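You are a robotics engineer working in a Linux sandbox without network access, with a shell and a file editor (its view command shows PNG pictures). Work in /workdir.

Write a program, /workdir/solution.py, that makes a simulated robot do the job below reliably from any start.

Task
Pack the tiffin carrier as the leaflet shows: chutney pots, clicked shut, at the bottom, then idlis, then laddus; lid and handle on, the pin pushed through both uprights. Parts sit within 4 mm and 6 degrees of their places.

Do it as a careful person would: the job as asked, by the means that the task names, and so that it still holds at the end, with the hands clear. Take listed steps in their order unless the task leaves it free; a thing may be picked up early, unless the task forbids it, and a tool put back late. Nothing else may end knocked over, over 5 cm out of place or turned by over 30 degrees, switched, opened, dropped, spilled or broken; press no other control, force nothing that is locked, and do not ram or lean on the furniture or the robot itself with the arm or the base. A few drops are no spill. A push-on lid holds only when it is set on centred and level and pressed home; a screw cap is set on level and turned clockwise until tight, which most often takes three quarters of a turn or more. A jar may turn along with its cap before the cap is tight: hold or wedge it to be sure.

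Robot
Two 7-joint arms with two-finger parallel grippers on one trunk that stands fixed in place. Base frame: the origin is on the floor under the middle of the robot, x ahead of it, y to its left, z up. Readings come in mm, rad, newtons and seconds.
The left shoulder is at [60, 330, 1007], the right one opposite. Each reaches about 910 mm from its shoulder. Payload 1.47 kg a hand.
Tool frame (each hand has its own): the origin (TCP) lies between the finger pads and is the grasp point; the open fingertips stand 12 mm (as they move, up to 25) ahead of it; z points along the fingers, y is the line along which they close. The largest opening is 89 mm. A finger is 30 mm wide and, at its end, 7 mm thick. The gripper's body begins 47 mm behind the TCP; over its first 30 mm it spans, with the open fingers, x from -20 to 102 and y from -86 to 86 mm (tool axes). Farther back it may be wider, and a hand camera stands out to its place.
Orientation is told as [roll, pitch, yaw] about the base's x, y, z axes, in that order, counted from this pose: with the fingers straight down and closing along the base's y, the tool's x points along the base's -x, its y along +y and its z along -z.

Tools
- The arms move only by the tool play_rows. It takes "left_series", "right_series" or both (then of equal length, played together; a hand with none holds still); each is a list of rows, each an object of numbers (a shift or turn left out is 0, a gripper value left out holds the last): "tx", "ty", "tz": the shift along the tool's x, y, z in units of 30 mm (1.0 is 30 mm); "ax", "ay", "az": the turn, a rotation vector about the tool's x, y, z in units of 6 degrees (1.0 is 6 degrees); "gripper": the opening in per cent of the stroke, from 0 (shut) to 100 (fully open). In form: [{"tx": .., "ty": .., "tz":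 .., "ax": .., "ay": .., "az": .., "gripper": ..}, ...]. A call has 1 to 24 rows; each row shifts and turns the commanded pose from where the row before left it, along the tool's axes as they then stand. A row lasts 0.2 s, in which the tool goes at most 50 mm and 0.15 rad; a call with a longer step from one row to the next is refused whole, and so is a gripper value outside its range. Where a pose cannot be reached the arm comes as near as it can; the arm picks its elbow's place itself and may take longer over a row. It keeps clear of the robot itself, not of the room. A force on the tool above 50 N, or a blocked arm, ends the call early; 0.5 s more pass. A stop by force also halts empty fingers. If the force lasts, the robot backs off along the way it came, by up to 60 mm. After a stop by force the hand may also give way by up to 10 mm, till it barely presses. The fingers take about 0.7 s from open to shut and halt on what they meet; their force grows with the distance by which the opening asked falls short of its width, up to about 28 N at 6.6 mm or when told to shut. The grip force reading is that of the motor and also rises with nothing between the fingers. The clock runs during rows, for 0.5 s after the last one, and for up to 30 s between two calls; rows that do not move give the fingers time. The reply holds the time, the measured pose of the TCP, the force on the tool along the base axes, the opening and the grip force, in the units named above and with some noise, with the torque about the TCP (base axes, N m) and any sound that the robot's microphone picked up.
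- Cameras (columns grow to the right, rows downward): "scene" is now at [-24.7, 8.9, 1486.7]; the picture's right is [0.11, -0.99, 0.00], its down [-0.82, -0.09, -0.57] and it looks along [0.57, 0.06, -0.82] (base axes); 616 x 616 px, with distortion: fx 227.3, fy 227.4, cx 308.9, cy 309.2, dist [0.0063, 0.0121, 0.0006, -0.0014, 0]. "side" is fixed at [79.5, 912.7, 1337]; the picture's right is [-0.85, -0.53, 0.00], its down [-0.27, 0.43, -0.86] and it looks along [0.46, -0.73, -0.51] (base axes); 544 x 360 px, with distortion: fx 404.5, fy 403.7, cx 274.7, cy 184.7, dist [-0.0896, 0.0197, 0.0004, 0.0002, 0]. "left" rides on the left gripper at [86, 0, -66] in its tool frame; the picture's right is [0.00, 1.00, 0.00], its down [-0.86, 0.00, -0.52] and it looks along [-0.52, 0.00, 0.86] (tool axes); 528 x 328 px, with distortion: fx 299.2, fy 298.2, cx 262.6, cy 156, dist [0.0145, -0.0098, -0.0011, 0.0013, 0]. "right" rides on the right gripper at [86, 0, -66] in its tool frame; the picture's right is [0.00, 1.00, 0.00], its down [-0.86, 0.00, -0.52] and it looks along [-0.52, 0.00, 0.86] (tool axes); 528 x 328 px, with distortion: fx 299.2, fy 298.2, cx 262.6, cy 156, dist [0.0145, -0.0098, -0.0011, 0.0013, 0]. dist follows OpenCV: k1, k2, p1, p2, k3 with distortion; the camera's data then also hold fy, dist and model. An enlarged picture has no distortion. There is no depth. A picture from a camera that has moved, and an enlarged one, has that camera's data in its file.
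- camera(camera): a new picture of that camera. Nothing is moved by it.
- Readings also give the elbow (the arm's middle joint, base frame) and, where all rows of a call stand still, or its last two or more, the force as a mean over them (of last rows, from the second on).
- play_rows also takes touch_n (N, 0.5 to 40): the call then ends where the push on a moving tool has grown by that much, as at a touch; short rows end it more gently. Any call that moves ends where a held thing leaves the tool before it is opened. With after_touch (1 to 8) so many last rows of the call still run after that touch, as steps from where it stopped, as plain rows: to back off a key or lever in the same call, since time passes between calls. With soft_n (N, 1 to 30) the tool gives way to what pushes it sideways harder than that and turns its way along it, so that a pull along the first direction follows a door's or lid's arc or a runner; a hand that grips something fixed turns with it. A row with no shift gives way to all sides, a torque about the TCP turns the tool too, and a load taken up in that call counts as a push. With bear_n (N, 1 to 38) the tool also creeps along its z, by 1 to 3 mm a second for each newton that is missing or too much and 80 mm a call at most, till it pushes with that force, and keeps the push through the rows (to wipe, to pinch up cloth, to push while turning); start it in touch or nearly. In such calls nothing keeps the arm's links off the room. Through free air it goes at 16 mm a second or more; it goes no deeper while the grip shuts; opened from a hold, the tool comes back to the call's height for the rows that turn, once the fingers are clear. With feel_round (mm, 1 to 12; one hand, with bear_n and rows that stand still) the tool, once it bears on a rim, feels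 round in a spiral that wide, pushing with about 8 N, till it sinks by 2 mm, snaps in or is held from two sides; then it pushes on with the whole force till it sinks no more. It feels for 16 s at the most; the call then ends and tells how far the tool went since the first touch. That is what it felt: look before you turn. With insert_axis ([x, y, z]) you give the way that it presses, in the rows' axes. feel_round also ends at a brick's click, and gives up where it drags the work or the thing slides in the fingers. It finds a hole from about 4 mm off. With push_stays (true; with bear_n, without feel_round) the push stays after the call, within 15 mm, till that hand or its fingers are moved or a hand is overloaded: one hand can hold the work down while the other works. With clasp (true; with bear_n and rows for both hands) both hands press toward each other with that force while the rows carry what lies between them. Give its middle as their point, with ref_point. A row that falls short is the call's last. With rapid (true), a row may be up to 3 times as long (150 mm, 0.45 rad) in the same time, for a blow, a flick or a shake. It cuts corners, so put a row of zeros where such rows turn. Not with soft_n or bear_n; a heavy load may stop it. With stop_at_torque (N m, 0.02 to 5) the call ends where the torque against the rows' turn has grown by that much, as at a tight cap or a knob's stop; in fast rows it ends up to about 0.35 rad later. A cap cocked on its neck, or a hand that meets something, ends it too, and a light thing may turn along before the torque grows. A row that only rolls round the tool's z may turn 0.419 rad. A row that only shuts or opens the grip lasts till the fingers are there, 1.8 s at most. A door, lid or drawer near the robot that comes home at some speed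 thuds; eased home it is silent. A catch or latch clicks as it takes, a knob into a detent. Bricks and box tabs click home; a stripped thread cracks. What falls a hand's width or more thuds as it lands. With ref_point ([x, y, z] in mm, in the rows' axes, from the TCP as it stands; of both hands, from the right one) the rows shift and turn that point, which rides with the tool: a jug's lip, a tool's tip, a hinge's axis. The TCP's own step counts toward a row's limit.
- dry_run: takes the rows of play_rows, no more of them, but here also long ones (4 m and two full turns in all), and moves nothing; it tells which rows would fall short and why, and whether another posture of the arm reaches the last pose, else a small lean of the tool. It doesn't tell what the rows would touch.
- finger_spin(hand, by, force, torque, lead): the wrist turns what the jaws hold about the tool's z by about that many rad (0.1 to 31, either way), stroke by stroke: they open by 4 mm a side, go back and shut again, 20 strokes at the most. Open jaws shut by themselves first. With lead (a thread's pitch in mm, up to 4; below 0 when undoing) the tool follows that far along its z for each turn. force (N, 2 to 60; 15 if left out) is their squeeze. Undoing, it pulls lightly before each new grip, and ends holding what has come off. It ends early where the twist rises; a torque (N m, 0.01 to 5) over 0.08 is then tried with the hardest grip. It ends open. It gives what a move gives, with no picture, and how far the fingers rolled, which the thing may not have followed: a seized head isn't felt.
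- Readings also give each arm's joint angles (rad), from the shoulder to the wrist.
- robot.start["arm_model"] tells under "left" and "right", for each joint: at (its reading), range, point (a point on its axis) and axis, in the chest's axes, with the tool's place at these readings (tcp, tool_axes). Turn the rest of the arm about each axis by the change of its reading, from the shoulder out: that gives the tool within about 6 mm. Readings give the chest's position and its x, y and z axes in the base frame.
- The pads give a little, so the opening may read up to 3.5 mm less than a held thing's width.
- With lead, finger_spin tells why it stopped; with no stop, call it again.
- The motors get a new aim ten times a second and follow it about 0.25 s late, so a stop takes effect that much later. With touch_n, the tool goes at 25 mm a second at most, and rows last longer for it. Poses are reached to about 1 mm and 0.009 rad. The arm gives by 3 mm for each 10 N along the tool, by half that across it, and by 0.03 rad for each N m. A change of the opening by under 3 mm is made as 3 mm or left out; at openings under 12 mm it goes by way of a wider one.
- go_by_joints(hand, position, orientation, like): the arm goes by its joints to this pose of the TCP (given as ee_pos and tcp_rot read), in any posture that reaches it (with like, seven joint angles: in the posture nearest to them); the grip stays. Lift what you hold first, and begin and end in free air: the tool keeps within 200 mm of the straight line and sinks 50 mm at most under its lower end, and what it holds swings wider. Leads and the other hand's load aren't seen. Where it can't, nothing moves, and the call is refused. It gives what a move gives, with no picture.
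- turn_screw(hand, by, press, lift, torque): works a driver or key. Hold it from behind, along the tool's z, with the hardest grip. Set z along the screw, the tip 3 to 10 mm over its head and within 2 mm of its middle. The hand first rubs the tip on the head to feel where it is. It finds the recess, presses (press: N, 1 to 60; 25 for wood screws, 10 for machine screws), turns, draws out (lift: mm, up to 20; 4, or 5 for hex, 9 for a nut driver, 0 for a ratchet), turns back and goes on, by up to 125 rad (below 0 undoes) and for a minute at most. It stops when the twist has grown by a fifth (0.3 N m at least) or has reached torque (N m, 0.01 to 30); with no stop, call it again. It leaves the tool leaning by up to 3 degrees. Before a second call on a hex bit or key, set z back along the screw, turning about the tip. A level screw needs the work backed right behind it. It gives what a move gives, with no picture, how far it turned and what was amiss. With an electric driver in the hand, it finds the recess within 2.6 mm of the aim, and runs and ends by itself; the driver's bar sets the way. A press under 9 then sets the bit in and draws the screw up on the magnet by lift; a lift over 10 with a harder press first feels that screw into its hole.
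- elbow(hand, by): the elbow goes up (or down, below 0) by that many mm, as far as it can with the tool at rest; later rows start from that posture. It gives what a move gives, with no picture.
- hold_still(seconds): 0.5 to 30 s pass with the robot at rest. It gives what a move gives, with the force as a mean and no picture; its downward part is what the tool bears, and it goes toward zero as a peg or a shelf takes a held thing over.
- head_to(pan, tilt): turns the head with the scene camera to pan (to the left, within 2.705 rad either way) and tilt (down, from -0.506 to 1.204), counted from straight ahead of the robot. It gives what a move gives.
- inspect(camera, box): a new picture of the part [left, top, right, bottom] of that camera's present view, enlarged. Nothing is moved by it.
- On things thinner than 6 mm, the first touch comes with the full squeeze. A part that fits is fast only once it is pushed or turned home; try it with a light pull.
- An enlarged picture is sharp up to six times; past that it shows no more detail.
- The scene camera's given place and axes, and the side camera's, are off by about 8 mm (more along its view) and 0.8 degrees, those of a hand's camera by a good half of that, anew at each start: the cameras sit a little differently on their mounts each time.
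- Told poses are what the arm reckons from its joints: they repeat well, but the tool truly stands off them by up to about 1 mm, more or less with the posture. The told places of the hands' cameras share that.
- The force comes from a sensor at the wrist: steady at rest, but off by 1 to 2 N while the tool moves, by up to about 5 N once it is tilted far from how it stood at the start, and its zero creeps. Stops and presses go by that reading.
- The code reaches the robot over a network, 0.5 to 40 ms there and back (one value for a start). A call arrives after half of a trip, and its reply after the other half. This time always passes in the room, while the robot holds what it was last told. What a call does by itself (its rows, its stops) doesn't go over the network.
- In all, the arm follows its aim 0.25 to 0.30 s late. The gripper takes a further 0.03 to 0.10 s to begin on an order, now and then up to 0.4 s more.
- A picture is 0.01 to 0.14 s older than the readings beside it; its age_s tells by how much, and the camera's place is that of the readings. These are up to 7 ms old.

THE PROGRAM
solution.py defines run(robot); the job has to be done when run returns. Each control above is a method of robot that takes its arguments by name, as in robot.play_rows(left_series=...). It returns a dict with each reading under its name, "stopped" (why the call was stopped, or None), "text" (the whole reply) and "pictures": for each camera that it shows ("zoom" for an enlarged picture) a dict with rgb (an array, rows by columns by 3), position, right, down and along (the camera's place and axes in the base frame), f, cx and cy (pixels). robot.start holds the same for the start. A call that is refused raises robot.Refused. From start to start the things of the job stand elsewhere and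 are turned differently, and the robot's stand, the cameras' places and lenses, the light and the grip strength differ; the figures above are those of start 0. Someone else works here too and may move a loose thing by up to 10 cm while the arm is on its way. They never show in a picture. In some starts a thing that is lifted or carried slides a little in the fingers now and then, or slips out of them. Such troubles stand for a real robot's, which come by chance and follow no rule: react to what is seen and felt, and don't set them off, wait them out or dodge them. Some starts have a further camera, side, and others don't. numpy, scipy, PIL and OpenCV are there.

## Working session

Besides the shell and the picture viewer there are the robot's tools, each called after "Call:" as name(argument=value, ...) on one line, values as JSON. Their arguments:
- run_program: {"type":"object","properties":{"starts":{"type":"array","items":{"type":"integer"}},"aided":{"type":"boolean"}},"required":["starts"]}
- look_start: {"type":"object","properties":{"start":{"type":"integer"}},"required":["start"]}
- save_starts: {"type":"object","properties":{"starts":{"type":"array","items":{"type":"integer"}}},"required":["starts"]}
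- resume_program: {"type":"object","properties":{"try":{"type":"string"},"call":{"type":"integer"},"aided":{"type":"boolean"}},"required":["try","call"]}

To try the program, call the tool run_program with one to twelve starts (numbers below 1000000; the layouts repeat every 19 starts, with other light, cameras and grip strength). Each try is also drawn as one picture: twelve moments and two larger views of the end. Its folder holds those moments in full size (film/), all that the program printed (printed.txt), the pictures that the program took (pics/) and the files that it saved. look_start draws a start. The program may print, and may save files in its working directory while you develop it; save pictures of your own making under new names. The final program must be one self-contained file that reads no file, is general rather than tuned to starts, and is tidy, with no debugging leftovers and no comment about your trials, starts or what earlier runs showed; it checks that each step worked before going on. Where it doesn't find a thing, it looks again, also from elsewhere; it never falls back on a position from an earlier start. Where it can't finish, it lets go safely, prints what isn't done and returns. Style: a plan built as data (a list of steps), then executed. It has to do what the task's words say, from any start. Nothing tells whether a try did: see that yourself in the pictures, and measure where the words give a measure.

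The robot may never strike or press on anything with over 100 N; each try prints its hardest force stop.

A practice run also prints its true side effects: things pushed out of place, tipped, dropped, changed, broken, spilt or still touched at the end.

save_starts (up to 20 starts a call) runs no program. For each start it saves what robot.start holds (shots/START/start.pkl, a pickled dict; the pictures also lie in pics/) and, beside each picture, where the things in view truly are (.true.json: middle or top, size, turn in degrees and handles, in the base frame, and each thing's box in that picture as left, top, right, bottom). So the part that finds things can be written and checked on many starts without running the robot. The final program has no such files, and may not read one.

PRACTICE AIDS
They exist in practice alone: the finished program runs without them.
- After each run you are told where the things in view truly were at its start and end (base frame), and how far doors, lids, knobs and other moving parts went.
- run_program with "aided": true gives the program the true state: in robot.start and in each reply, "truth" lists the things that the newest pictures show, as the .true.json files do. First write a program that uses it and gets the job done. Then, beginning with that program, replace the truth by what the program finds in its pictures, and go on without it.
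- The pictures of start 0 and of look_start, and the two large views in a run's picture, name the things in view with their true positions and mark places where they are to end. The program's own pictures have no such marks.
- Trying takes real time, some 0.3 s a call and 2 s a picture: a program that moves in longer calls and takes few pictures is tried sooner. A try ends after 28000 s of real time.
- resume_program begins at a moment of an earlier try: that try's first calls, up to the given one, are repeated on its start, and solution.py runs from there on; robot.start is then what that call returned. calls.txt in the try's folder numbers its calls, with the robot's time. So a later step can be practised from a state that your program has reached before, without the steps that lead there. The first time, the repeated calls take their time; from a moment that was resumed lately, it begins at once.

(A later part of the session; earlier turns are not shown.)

```bash
cd /workdir; cat src/d_scan.py dev/harness.py dev/build.sh dev/sub.py dev/lg.sh dev/vw.py dev/plan_test.py dev/refine.py
```

```text
# ---------------------------------------------------------------- finding things

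@dataclass(eq=False)
class Thing:
    kind: str
    pose: Pose
    packed: bool = False

    @property
    def solids(self):
        return [self.pose(cloud) for cloud in SOLIDS[self.kind]]

    @property
    def footprint(self):
        return cv2.convexHull(np.vstack(self.solids)[:, :2].astype(np.float32))

    def gap_to(self, place):
        """How far a place lies outside of the thing, seen from above."""
        return -cv2.pointPolygonTest(self.footprint, (float(place[0]), float(place[1])), True)


@dataclass(frozen=True)
class Sign:
    """The patch of colour that gives a kind of thing away."""
    colour: str
    half_size: tuple                           # a radius, or half a length and half a width
    height: float
    count: int = 1                             # how many such things there are
    yaws: tuple = (0,)                         # how the patch may be turned
    doubt: tuple = (8.0, 0.0)                  # how far off (mm, degrees) the patch may tell the pose
    origin: tuple = (0, 0, 0)                  # the thing's origin, from the table under the patch
    sure: float = 0.5                          # the share of its outline that has to lie on edges


SIGNS = {
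    "leaflet": Sign("pale", (16, LEAFLET[1]), 0, yaws=tuple(range(-30, 31, 3)), doubt=(10, 4), origin=(-16, 0, 0), sure=0.4),
    "tray": Sign("tray", TRAY[:2], TRAY[2], yaws=tuple(range(0, 180, 6)), doubt=(8, 4), sure=0.2),
    "tin": Sign("pale", (56,), TIN_HEIGHT, 3, doubt=(12, 90)),
    "lid": Sign("pale", (58,), 6, doubt=(12, 0), sure=0.55),
    "frame": Sign("pale", (60,), FRAME_FLOOR, doubt=(12, 90), sure=0.55),
    "cap": Sign("cap", (25,), 5, 3),
    "laddu": Sign("laddu", (19,), 21, 3, origin=(0, 0, 4)),
    "pot": Sign("pot", (20,), POT_HEIGHT, 3, doubt=(5, 0), sure=0.25),
    "idli": Sign("pale", (24,), 16, 3, origin=(0, 0, 4), sure=0.65),
    "handle": Sign("black", (30, 10), BAR_HEIGHT, yaws=tuple(range(0, 180, 10)), doubt=(21, 12), sure=0.45),
    "pin": Sign("black", (9,), 16, doubt=(9, 180), origin=(0, 0, 16), sure=0.5),
}


def colour_chart(views, chart, colour, z):
    """Where that colour lies at height z, and where any of the views sees."""
    seen = np.array([view.from_above(chart, z, view.clear) for view in views])
    found = np.array([view.from_above(chart, z, view.coloured(colour)) for view in views])
    return found.sum(0) / (seen.sum(0) + 1e-3) * seen.max(0), seen.max(0)


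def table_top(views, z):
    """The corners of the table's top, as far as the views show it."""
    chart = Chart([100, -900], [1000, 900], 4.0)
    green = (colour_chart(views, chart, "table", z)[0] > 0.5).astype(np.uint8)
    patches = cv2.findContours(cv2.morphologyEx(green, cv2.MORPH_OPEN, disc_kernel(2)),
                               cv2.RETR_EXTERNAL, cv2.CHAIN_APPROX_NONE)[0]
    if not patches:
        raise Trouble("the table is not in sight")
    hull = cv2.convexHull(max(patches, key=cv2.contourArea))
    return chart.place(hull[:, 0], z)


def patches(views, sign, top, most):
    """Poses over the table at which a patch of the sign's colour and shape shows, the best first."""
    chart, z = Chart(top.min(0) - 40, top.max(0) + 40, 2.0 if min(sign.half_size) < 15 else 3.0), top[0, 2]
    found, seen = colour_chart(views, chart, sign.colour, z + sign.height)
    ticks = chart.scale * np.arange(-(n := int(np.linalg.norm(sign.half_size) / chart.scale) + 5), n + 1)
    cells, scores = np.dstack(np.meshgrid(ticks, ticks)), []
    for yaw in sign.yaws:
        flat = np.abs(cells @ turned(yaw)[:2, :2])
        outside = (np.linalg.norm(flat, axis=-1, keepdims=True) if len(sign.half_size) == 1 else flat) - sign.half_size
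        inner, outer = (cv2.filter2D(found, -1, kernel) / np.maximum(cv2.filter2D(seen, -1, kernel), 0.6 * kernel.sum())
                        for kernel in (np.float32(outside.max(-1) < 0), np.float32(np.abs(outside.max(-1) - 7) < 5)))
        scores.append(inner - 0.7 * outer)
    over_table = cv2.fillConvexPoly(np.zeros(chart.shape, np.uint8), np.int32((top[:, :2] - chart.low) / chart.scale), 1)
    away_from_ends = cv2.erode(over_table, np.ones((1 + 2 * int(sign.height / chart.scale), 1)))
    best, poses = np.max(scores, 0) * away_from_ends, []
    while len(poses) < most and best.max() > 0.2:
        row, column = np.unravel_index(best.argmax(), best.shape)
        yaw = sign.yaws[np.argmax([score[row, column] for score in scores])]
        poses.append(standing(chart.place([column, row], z), yaw) * Pose(sign.origin))
        cv2.circle(best, (int(column), int(row)), int(1.3 * max(sign.half_size) / chart.scale), 0, -1)
    return poses


def best_view(views, points):
    return max(views, key=lambda view: view.shows(points).mean() / view.grain(points.mean(0)) ** 0.2)


def colour_share(views, kind, pose):
    """How much of the thing's telling patch has its colour, as far as it is in view."""
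    sign = SIGNS[kind]
    spots = pose(0.6 * square(1.0, 0.25) * [sign.half_size[0], sign.half_size[-1], 0] + sign.height * UP - sign.origin)
    coloured = sum(sample(view.coloured(sign.colour), view.pixels(spots)).sum() for view in views)
    return (coloured + 1) / (sum(view.shows(spots).sum() for view in views) + 1)


def centre(views, outline, pose, reach):
    """Fits a round outline that lies within reach of that pose, at its height."""
    view, step = best_view(views, pose(outline(1e4 * UP)[:, :3])), float(np.clip(reach / 5, 1.5, 3.0))
    pose = search(view, outline, [pose], square(reach, step), step)
    pose = search(view, outline, [pose], square(step, step / 3), step / 3)
    return fit(views, outline, pose, UNTURNED, step / 1.5)


def locate(views, kind, pose, reach, turn):
    """Measures a thing that lies within reach (mm) and turn (degrees) of that pose; also returns how sure that is."""
    outline, view = OUTLINES[kind], best_view(views, pose(np.vstack(SOLIDS[kind])[::10]))
    step = float(np.clip(reach / 5, 1.5, 3.0))
    if kind in ROUND:
        pose, support, share = centre(views, outline, pose, reach)
    elif kind in TWO_PARTS:
        pose, support, _ = centre(views, TWO_PARTS[kind][0], pose, reach)
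        if support < 0.4:
            return pose, 0.0
        pose, support, share = fit(views, outline, search(view, TWO_PARTS[kind][1], spun(pose, turn)), ON_TABLE, 1.5)
    else:
        pose, support, share = fit(views, outline, search(view, outline, spun(pose, turn), square(reach, step), step), ON_TABLE)
    return pose, support * min(1.0, 4 * share * len(views), 4 * colour_share(views, kind, pose))


def in_fingers(view, kind, pose, pivot):
    """Measures a held thing, which may have slid or have turned about the pivot's y; also returns how sure that is."""
    outline, freedom = OUTLINES[kind], np.array([3, 1, 3, 1, 8, 1]) * (1, 1, 1, kind == "tin", kind not in FOOD, kind not in ROUND)
    pitches = [pivot * Pose([0, 0, 0], turned(pitch=pitch)) * pivot.inverse() * pose for pitch in range(-24, 25, 4)]
    far = search(view, outline, [pose] if kind in FOOD else pitches, square(9.0, 1.5, [pivot.R[:, 0], UP]))
    level, near, far = (fit([view], outline, start, free, 1.5, 0.4, pivot)
                        for start, free in ((pose, freedom * (1, 1, 1, 1, 0, 1)), (pose, freedom), (far, freedom)))
    _, pose, support = max(((support + favour, found, support) for (found, support, _), favour
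                            in ((level, 0.12), (near, 0.05), (far, 0.0))), key=lambda entry: entry[0])
    return pose, support * min(1.0, 4 * colour_share([view], kind, pose))


def scan(views, top, wanted, known=()):
    """The things that the views show over top, besides the known ones; wanted tells how many of each kind."""
    def vacant(pose):
        return all(other.gap_to(pose.p) > 0 for other in [*known, *things]
                   if other.kind != "tray" and (other.kind != "tin" or kind not in SMALL))

    things = []
    for kind, count in wanted.items():
        sign = SIGNS[kind]
        guesses = patches(views, sign, top, count + (5 if sign.colour in ("pale", "black") else 1)) if count else []
        found = [locate(views, kind, guess, *sign.doubt) for guess in guesses if vacant(guess)]
        for pose, sureness in sorted(found, key=lambda candidate: -candidate[1]):
            if sureness > sign.sure and count and vacant(pose):
                things.append(Thing(kind, pose))
                count -= 1
                for view in views if kind == "leaflet" else ():
                    view.hide(things[-1].solids, 3.0)
    return things

# ======== development only ========
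import re,pickle,time,sys,os,traceback
np.set_printoptions(precision=1,suppress=True,linewidth=200)
LOG=open('log.txt','w'); VIEWS=[]; STATE={}
def log(*a): print(*a,file=LOG,flush=True)
def dump(name,v):
    pickle.dump(dict(rgb=v.rgb.astype(np.uint8),C=v.camera.p,R=v.camera.R,tC=v.told.p,tR=v.told.R,f=v.f,c=v.centre,tool=(v.tool.p,v.tool.R) if v.tool is not None else None,opening=v.opening,table=v.table,clear=v.clear,fits=getattr(v,'fits',{}),world=getattr(v,'world',None)),open(name+'.pkl','wb'))
def snap(job): return [(t.kind,t.pose.p.copy(),t.pose.R.copy(),t.packed) for t in job.world.things] if job.world else None
def flush():
    os.makedirs('v',exist_ok=True)
    for v in VIEWS: dump('v/%03d'%v.n,v)
    del VIEWS[:]
class Spy:
    def __init__(s,r): s.r=r; s.start=r.start; s.Refused=r.Refused; s.n=0; s.truth=None; s.t=0
    def __getattr__(s,name):
        def f(**k):
            s.n+=1; r=getattr(s.r,name)(**k); s.t=r.get('t',s.t)
            if 'truth' in r: s.truth=r['truth']
            t=[l[:75] for l in r['text'].split('\n') if not l.startswith(('left_','right_','chest','head','t:','left joints','right joints','hardest press','stops so far'))]
            t=[re.sub(r'\((left|right) hand\): |the force on the tool changed by as much.*','',l) for l in t]
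            h='left' if 'left_series' in k or k.get('hand')=='left' else 'right' if 'right_series' in k or k.get('hand')=='right' else None
            o={a:b for a,b in k.items() if 'series' not in a}
            if h: log(s.n,name[:4],h[0],len(k.get(h+'_series',[])),o or '','t',r['t'],np.array(r[h+'_ee_pos']),np.degrees(r[h+'_tcp_rot'])[::-1],'F',np.array(r[h+'_force']),'w',r[h+'_width'],r[h+'_gripper_force'],t or '')
            elif name=='hold_still': log(s.n,'hold',r['left_force'],r['left_gripper_force'],r['right_force'],r['right_gripper_force'],t or '')
            elif name!='inspect': log(s.n,name,o)
            return r
        return f
_take=Eyes.take
def take(s,camera,box=None):
    v=_take(s,camera,box); v.n=s.robot.n; v.fits={}; v.world=snap(STATE['job']); VIEWS.append(v); log(v.n,'PIC',camera); return v
Eyes.take=take
_fit=fit
def versus(p,name):
    T=STATE['job'].eyes.robot.truth
    if not T: return ''
    T=T['things'] if isinstance(T,dict) else T; q=p([74.5,0,0]) if name[:3] in('pin','sha') else p.p
    t=min(T,key=lambda t:np.linalg.norm(np.array([*t['centre'][:2],t['foot_top_z'][0]])-q)); e=q-[*t['centre'][:2],t['foot_top_z'][0]]
    return f"ERR {t['name'].split()[-1]} {e} {wrap(p.yaw-t['yaw'],180):.0f} tilt {t['tilt']}" if np.linalg.norm(e)<25 else ''
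def fit(views,outline,pose,freedom,reach=2.5,leeway=0.6):
    p,su,sh=_fit(views,outline,pose,freedom,reach,leeway); name=getattr(outline,'__name__',None) or outline.func.__name__
    if sys._getframe(2).f_code.co_name not in ('scan','<listcomp>') :
        log('    fit',name[:-8] or name,p.p,'yaw %.1f tilt %.1f'%(p.yaw,p.tilt),'d',p.p-pose.p,'sup %.2f share %.2f'%(su,sh),versus(p,name))
        for v in views:
            if hasattr(v,'fits'): v.fits[name,sys._getframe(1).f_code.co_name]=p(outline(p.inverse()(v.camera.p))[:,:3])
    return p,su,sh
_ml=Job._measure_load
def ml(s,views):
    b=s.load.inside; _ml(s,views); log('    load moved',s.load.inside.p-b.p,'turn',np.degrees(Rotation.from_matrix(s.load.inside.R@b.R.T).as_rotvec()))
Job._measure_load=ml
_pm=plan_move
def plan_move(world,arms,thing,place,spins=None):
    t=time.process_time(); m=_pm(world,arms,thing,place,spins)
    log('  plan',thing.kind,thing.pose.p,m and (m.arm.side,tool_angles(thing.pose*m.grasp),tool_angles(place*m.spin*m.grasp),round(m.cost,1)),round(time.process_time()-t,1),'s'); return m
Plan=plan_move
_co=carry_out
def carry_out(job,step):
    STATE['job']=job; r=job.eyes.robot; log('=====',PLAN.index(step),step.name,'call',r.n,'t',r.t,'cpu',round(time.process_time()))
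    if job.world: pickle.dump(dict(things=snap(job),top=job.world.top,mounting={k:(m.p,m.R) for k,m in job.eyes.mounting.items()},tint=job.eyes.tint,head=(job.eyes.head.p,job.eyes.head.R),lenses={k:{a:(np.zeros(np.shape(b),bool) if a=='rgb' else b) for a,b in l.items()} for k,l in job.eyes.lenses.items()},call=r.n,arms=[(a.shoulder,a.sense) for a in job.arms]),open('state%02d.pkl'%PLAN.index(step),'wb'))
    try: return _co(job,step)
    finally: flush()
_ti=Trouble.__init__
def ti(s,*a): _ti(s,*a); log('!!! TROUBLE',*a)
Trouble.__init__=ti
_run=run
def run(robot):
    robot=Spy(robot)
    if not RESUME:
        if STOP: del PLAN[STOP:]
        return _run(robot)
    job=Job(robot); d=pickle.load(open(RESUME,'rb')); k=int(RESUME[-6:-4])
    job.world=World(d['top']); job.world.things=[Thing(a,Pose(p,R),b) for a,p,R,b in d['things']]
    job.eyes.mounting={c:Pose(*m) for c,m in d['mounting'].items()}; job.eyes.tint=d['tint']; job.eyes.head=Pose(*d['head']); job.eyes.lenses=d['lenses']
    for step in PLAN[k:STOP or None]:
        if not carry_out(job,step): print('failed'); return
#!/bin/bash
# build.sh [clean | STOP [RESUME]]
cd /workdir
python3 - "$@" <<'P'
import sys,glob
s='\n'.join(open(f).read().rstrip('\n')+'\n\n' for f in sorted(glob.glob('src/*.py'))).rstrip('\n')+'\n'
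a=sys.argv[1:]
if a[:1]!=['clean']:
    s+=open('dev/harness.py').read()+f"STOP={a[0] if a else 0}; RESUME={(a[1] if len(a)>1 else None)!r}\n"
compile(s,'s','exec'); open('solution.py','w').write(s); print(s.count('\n'),'lines')
P
def sub(f,a,b):
    f='/workdir/'+(f if '/' in f else 'src/'+f); s=open(f).read(); assert s.count(a)==1,(f,s.count(a),a); open(f,'w').write(s.replace(a,b))
#!/bin/bash
# lg.sh RUN_START fromstep [maxlines]
awk -v s="$2" '/^=====/{on=($2==s)} on' /workdir/runs/$1/log.txt | sed -e 's/  */ /g; s/\[ /[/g; s/ \]/]/g; s/'"'touch_n': "'/T/; s/ tilt 0\.0//; s/ tilt 0$//; s/ share/ sh/' | grep -v ' PIC ' | cut -c1-${4:-170} | head -${3:-60}
exec(open('/workdir/dev/off.py').read())
# vw.py cols scale run:n run:n ...   (n with trailing r = raw)
ims=[]; run=None
for a in sys.argv[3:]:
    if ':' in a: run,a=a.split(':')
    raw=a.endswith('r'); f=f'/workdir/runs/{run}/v/{int(a.rstrip("r")):03d}.pkl'; v=load(f); d=pickle.load(open(f,'rb'))
    g=min(2.5,200/np.percentile(v.rgb,97)); k=float(sys.argv[2])
    im=draw(v,[] if raw else [P[::2] for P in d['fits'].values()],k,g)
    if not raw:
        m=cv2.resize(v.clear,im.shape[1::-1],interpolation=0); im[cv2.morphologyEx(m,cv2.MORPH_GRADIENT,np.ones((2,2)))>0]=(255,0,255)
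    ims.append(label(im,run[-2:]+':'+a))
sheet(ims,int(sys.argv[1])); print(ims[0].shape)
exec(open('/workdir/dev/off.py').read())
import re
W=pickle.load(open('/workdir/dev/worlds.pkl','rb')); W={k%19:v for k,v in W.items()}
for f in sorted(glob.glob('/workdir/runs/*/state01.pkl')): W.setdefault(int(re.search(r'start(\d+)',f)[1])%19,pickle.load(open(f,'rb')))
class R: start=pickle.load(open('/workdir/shots/0/start.pkl','rb'))
want=[int(a) for a in sys.argv[1:] if a.isdigit()]
for n in sorted(W):
    if want and n not in want: continue
    d=W[n]; job=Job(R()); w=job.world=World(d['top']); w.things=[Thing(a,Pose(p,Rm),b) for a,p,Rm,b in d['things']]
    out=[]; t0=time.time(); slow=0
    def pick(move): job.load=Load(move.arm,move.thing,move.grasp.inverse(),None); out.append('FETCH'+move.arm.side[0])
    def setdown(goal): job.load.thing.pose=goal*job.load.inside; job.load=None
    job._pick=pick; job._set_down=setdown
    for step in PLAN[1:-1]:
        t1=time.time()
        try:
            if step.action is Job.stand_carrier:
                goal=carrier_spot(w,job.arms); dist=apart(goal.p,w.frame.pose.p); turn=wrap(goal.yaw-w.frame.pose.yaw,180)
                if dist>1 or abs(turn)>8:
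                    plan=plan_carry(w,job.arms,goal)
                    if plan is None: out.append(f'NOCARRY({dist:.0f},{turn:.0f})')
                    else: w.move_carrier(w.frame,plan[2][-1]); out.append(f'[{plan[0].side[0]} {dist:.0f}mm {turn:.0f} -> {goal.p[0]:.0f},{goal.p[1]:.0f}]')
                job._face_frame()
            else:
                m=job._choose(step); m.thing.pose=w.seat(step.kind,step.spot)*m.spin; m.thing.packed=True
                out.append(f'{step.kind[:3]}:{m.arm.side[0]}{m.grasp.tilt:.0f}/{m.cost:.0f}')
                if step.kind=='pin':
                    drawn=Pose([-(PIN_TIP-step.spot.p[0]+UPRIGHT+12),0,0]); tool=w.seat('pin',step.spot)*drawn*m.grasp
                    hand=np.vstack([tool(block(*c,8.)) for c in hand_boxes(16)]); wa=job.arms[m.arm is job.arms[0]]
                    L=lookouts(w,wa,w.frame.pose([30,0,HOLE_HEIGHT]),[hand,*w.obstacles(but=m.thing)]); out.append(f'slack{m.arm.slack(tool):.0f} '+str([tool_angles(l)[:2].round().tolist() for l in L]))
        except Trouble as e: out.append('!!'+str(e))
        slow=max(slow,time.time()-t1)
    print(n,f'{time.time()-t0:.0f}s/{slow:.0f}',' '.join(out),flush=True)
exec(open('/workdir/dev/off.py').read())
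from scipy.spatial import cKDTree
def refine(items,build,p0,reaches=(2.5,1.5,1,.7,.5),show_n=4):
    "items: (view,pose,freedom axes list)"
    names=list(p0); P=np.array([p0[k] for k in names],float); poses=[it[1] for it in items]
    def curve(v,pose,P):
        s=build(**dict(zip(names,P)))(pose.inverse()(v.camera.p)); return s
    for r in reaches:
        E=[]
        for i,(v,_,fr) in enumerate(items):
            poses[i],su,_=fit([v],build(**dict(zip(names,P))),poses[i],fr,reach=r,leeway=min(r,.5))
            s=curve(v,poses[i],P); s=s[v.shows(poses[i](s[:,:3]))]; g=v.grain(poses[i].p)
            sp,n,off,cl=nearest_edges(v,s,poses[i],max(1.5,r/g)); k=cl>.4; E.append((sp+n*off[:,None])[k])
        fr=[np.flatnonzero(it[2][:3]) for it in items]; ix=np.cumsum([len(P)]+[len(f) for f in fr])
        def one(i,P,d):
            v=items[i][0]; sh=np.zeros(3); sh[fr[i]]=d; pose=poses[i]*Pose(sh); s=curve(v,pose,P)
            sp,n=v.trace(pose(s[:,:3]),s[:,3:6]@pose.R.T); j=cKDTree(sp).query(E[i])[1]; return np.sum((E[i]-sp[j])*n[j],1)*v.grain(pose.p)
        for it in range(3):
            rows=[];rs=[]
            for i in range(len(items)):
                z=np.zeros(len(fr[i])); r0=one(i,P,z); J=np.zeros((len(r0),ix[-1]))
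                for a in range(len(P)): J[:,a]=np.clip((one(i,P+.03*np.eye(len(P))[a],z)-r0)/.03,-3,3)
                for a in range(len(z)): J[:,ix[i]+a]=np.clip((one(i,P,.03*np.eye(len(z))[a])-r0)/.03,-3,3)
                w=1/np.sqrt(1+(r0/(.4*r))**2)**2; rows.append(J*w[:,None]); rs.append(r0*w)
            J=np.vstack(rows); x=np.linalg.solve(J.T@J+3*np.eye(ix[-1]),-J.T@np.concatenate(rs)); P=P+x[:len(P)]
            for i in range(len(items)): sh=np.zeros(3); sh[fr[i]]=x[ix[i]:ix[i+1]]; poses[i]=poses[i]*Pose(sh)
    o=build(**dict(zip(names,P))); print(dict(zip(names,P.round(2).tolist())))
    print('support',np.round([100*fit([it[0]],o,p,it[2],reach=.6)[1] for it,p in zip(items,poses)]))
    print('moved',' '.join(str(p.p-it[1].p) for it,p in zip(items,poses)))
    ims=[]
    for it,p in list(zip(items,poses))[::max(1,len(items)//show_n)][:show_n]:
        v=it[0]; S=p(o(p.inverse()(v.camera.p))[:,:3]); u=v.pixels(S); lo=np.maximum(u.min(0)-15,0); hi=u.max(0)+15; k=float(np.clip(420/(hi-lo).max(),1,4))
        im=draw(v,[S],k,min(3,220/np.percentile(v.rgb,97))); lo=(lo*k).astype(int); hi=(hi*k).astype(int); ims.append(im[lo[1]:hi[1],lo[0]:hi[0]])
    sheet(ims,min(3,show_n)); return poses
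def gather(pattern,name,caller=None):
    for f in sorted(glob.glob(f'/workdir/runs/{pattern}/v/*.pkl')):
        d=pickle.load(open(f,'rb'))
        for k,P in d['fits'].items():
            if k[0]==name and (caller is None or k[1]==caller): yield f,load(f),P,d
```

```bash
cd /workdir; ls; ls tries 2>/dev/null | tail -20; cat dev/off.py; cat /tmp/g1.py 2>/dev/null
```

```text
dev
pics
runs
shots
solution.py
src
start0
import sys,pickle,glob,json; sys.path.insert(0,'/workdir')
exec(''.join(open(f).read() for f in sorted(glob.glob('/workdir/src/*.py')))+open('/workdir/dev/dbg.py').read())
def load(f):
    d=pickle.load(open(f if f.endswith('.pkl') else f+'.pkl','rb')); R=d['tR']
    v=View(dict(rgb=d['rgb'],position=d['tC'],right=R[:,0],down=R[:,1],along=R[:,2],f=d['f'],cx=d['c'][0],cy=d['c'][1])); v.camera=Pose(d['C'],d['R'])
    if d['tool'] is not None: v.tool=Pose(*d['tool']); v.opening=d['opening']
    v.table=d.get('table')
    if d.get('clear') is not None: v.clear=d['clear']
    return v
def startview(i,c):
    p=pickle.load(open(f'/workdir/shots/{i}/start.pkl','rb'))['pictures'][c]
    K=np.array([[p['f'],0,p['cx']],[0,p['fy'],p['cy']],[0,0,1]]); K2=K.copy(); K2[1,1]=p['f']
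    return View(dict(p,rgb=cv2.undistort(p['rgb'],K,p['dist'],None,K2)))
def draw(v,lines,k=2,gain=1.0,col=(0,255,255)):
    im=cv2.resize(np.clip(v.rgb[:,:,::-1]*gain,0,255).astype(np.uint8),None,fx=k,fy=k,interpolation=cv2.INTER_CUBIC)
    for P in lines:
        for q in (v.pixels(np.atleast_2d(P))+.5)*k-.5:
            if abs(q).max()<1e4: cv2.circle(im,tuple(int(a) for a in (q*16).round()),10,col,-1,cv2.LINE_AA,4)
    return im
def sheet(ims,cols,out='/tmp/a.png'):
    H=max(i.shape[0] for i in ims);W=max(i.shape[1] for i in ims); M=np.zeros((-(-len(ims)//cols)*H,cols*W,3),np.uint8)
    for k,i in enumerate(ims): M[k//cols*H:k//cols*H+i.shape[0],k%cols*W:k%cols*W+i.shape[1]]=i if i.ndim==3 else i[...,None]
    cv2.imwrite(out,M)
def label(im,t):
    im=np.ascontiguousarray(im); cv2.putText(im,str(t),(3,14),0,0.5,(0,255,255),1); return im
def gradn(v,P,Tn,sig=0.8):
    if not hasattr(v,'_g'):
        L=cv2.GaussianBlur(np.log(v.rgb+10),(0,0),sig); v._g=(cv2.Sobel(L,-1,1,0)/8,cv2.Sobel(L,-1,0,1)/8)
    a=v.pixels(P); t=v.pixels(P+Tn)-a; t/=np.linalg.norm(t,axis=-1,keepdims=True); a=a.astype(np.float32)
    gx,gy=(cv2.remap(g,a[...,0],a[...,1],cv2.INTER_LINEAR) for g in v._g)
    return np.sqrt(((gx*t[...,1:]-gy*t[...,:1])**2).mean(-1))
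def rzmap(vs,c,rs,zs):
    th=np.radians(np.arange(0,360,3)); out=np.zeros((len(zs),len(rs)))
    for i,z in enumerate(zs):
        P=np.stack([c[0]+np.outer(rs,np.cos(th)),c[1]+np.outer(rs,np.sin(th)),np.full((len(rs),len(th)),z)],-1); T=np.stack([-np.sin(th),np.cos(th),0*th],-1)*.1
        out[i]=sum(np.tanh(gradn(v,P,T)/.05).mean(1) for v in vs)/len(vs)
    return out
def plane(v,O,ax,ay,w,h,k,gain=1.5,step=5):
    O,ax,ay=map(np.array,(O,ax,ay)); U,V=np.meshgrid(np.arange(w[0],w[1],1/k),np.arange(h[0],h[1],1/k))
    uv=v.pixels(O+U[...,None]*ax+V[...,None]*ay).astype(np.float32)
    im=np.clip(cv2.remap(v.rgb,uv[...,0],uv[...,1],cv2.INTER_CUBIC)[:,:,::-1]*gain,0,255).astype(np.uint8).copy()
    for a in range(int(np.ceil(w[0]/step))*step,int(w[1]),step):
        x=int((a-w[0])*k); cv2.putText(im,str(a),(x-8,im.shape[0]-3),0,.35,(0,255,255))
        for b in range(int(np.ceil(h[0]/step))*step,int(h[1]),step): cv2.circle(im,(x,int((b-h[0])*k)),1,(0,255,255),-1)
    for b in range(int(np.ceil(h[0]/step))*step,int(h[1]),step): cv2.putText(im,str(b),(0,int((b-h[0])*k)+4),0,.35,(0,255,255))
    return im

def show(v,items,k=1,gain=1.0):
    return draw(v,[p(o(p.inverse()(v.camera.p))[::2,:3]) for o,p in items],k,gain)
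SETS=sorted(glob.glob('/workdir/runs/013_*'))+['/workdir/runs/012_start22']
import os
NAMES={'frame':'frame','tin':'tin','pot':'pot','idli':'idli','laddu':'laddu','lid':'lid','handle':'handle','pin':'pin'}
def truths(things):
    out=[]
    for t in things:
        k=[n for n in NAMES if n in t['name'].split()]
        if not k: continue
        k=k[0]; c=np.array([*t['centre'][:2],t['foot_top_z'][0]],float); y=t['yaw']
        if k=='pin': y=y-90; c[2]=t['centre'][2]
        out.append((k,standing(c,y)))
    return out
def calview(d,name,side,cal):
    v=load(f'{d}/{name}'); p,R,z,col=cal[d,side]; v.camera=v.told*Pose(p,R); v.table=col; return v
def hide_fingers(v):
    v.hide([v.tool(block(*b,100)) for b in finger_boxes(v.opening)])
exec(open('/workdir/dev/off.py').read())
w=World(np.array([[300,-600,740.],[1000,-600,740],[1000,600,740],[300,600,740]])); w.things=[Thing('frame',standing([600,0,740],-90),True)]
for step in PLAN[2:18]:
    if not step.kind: continue
    place=w.seat(step.kind,step.spot); g=GRIPS[step.kind]
    if step.kind!='tin':
        rows=[]; t0=time.time(); O=w.obstacles(place.p)
        for h in g.holds():
            for a in ALL_ROUND:
                tool=place*standing([0,0,0],a)*h; c=crowding(tool,hand_boxes(g.width+g.release),O)
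                if c<1e3: rows.append((c+.08*h.tilt,a,tool_angles(h)[1],h.inverse().p[0],[min([clearance(tool,hand_boxes(g.width+g.release),np.vstack(t.solids)) for t in w.packed(*k)],default=20) for k in (['tin'],['frame'],SMALL)]))
        rows.sort(key=lambda r:r[0]); print(step.name,len(rows),'%.1fs'%(time.time()-t0),' | '.join(f'{c:.1f} a{a} l{l:.0f} s{s:.0f} {np.array(gp)}' for c,a,l,s,gp in rows[:3]))
    w.things.append(Thing(step.kind,place,True))
```

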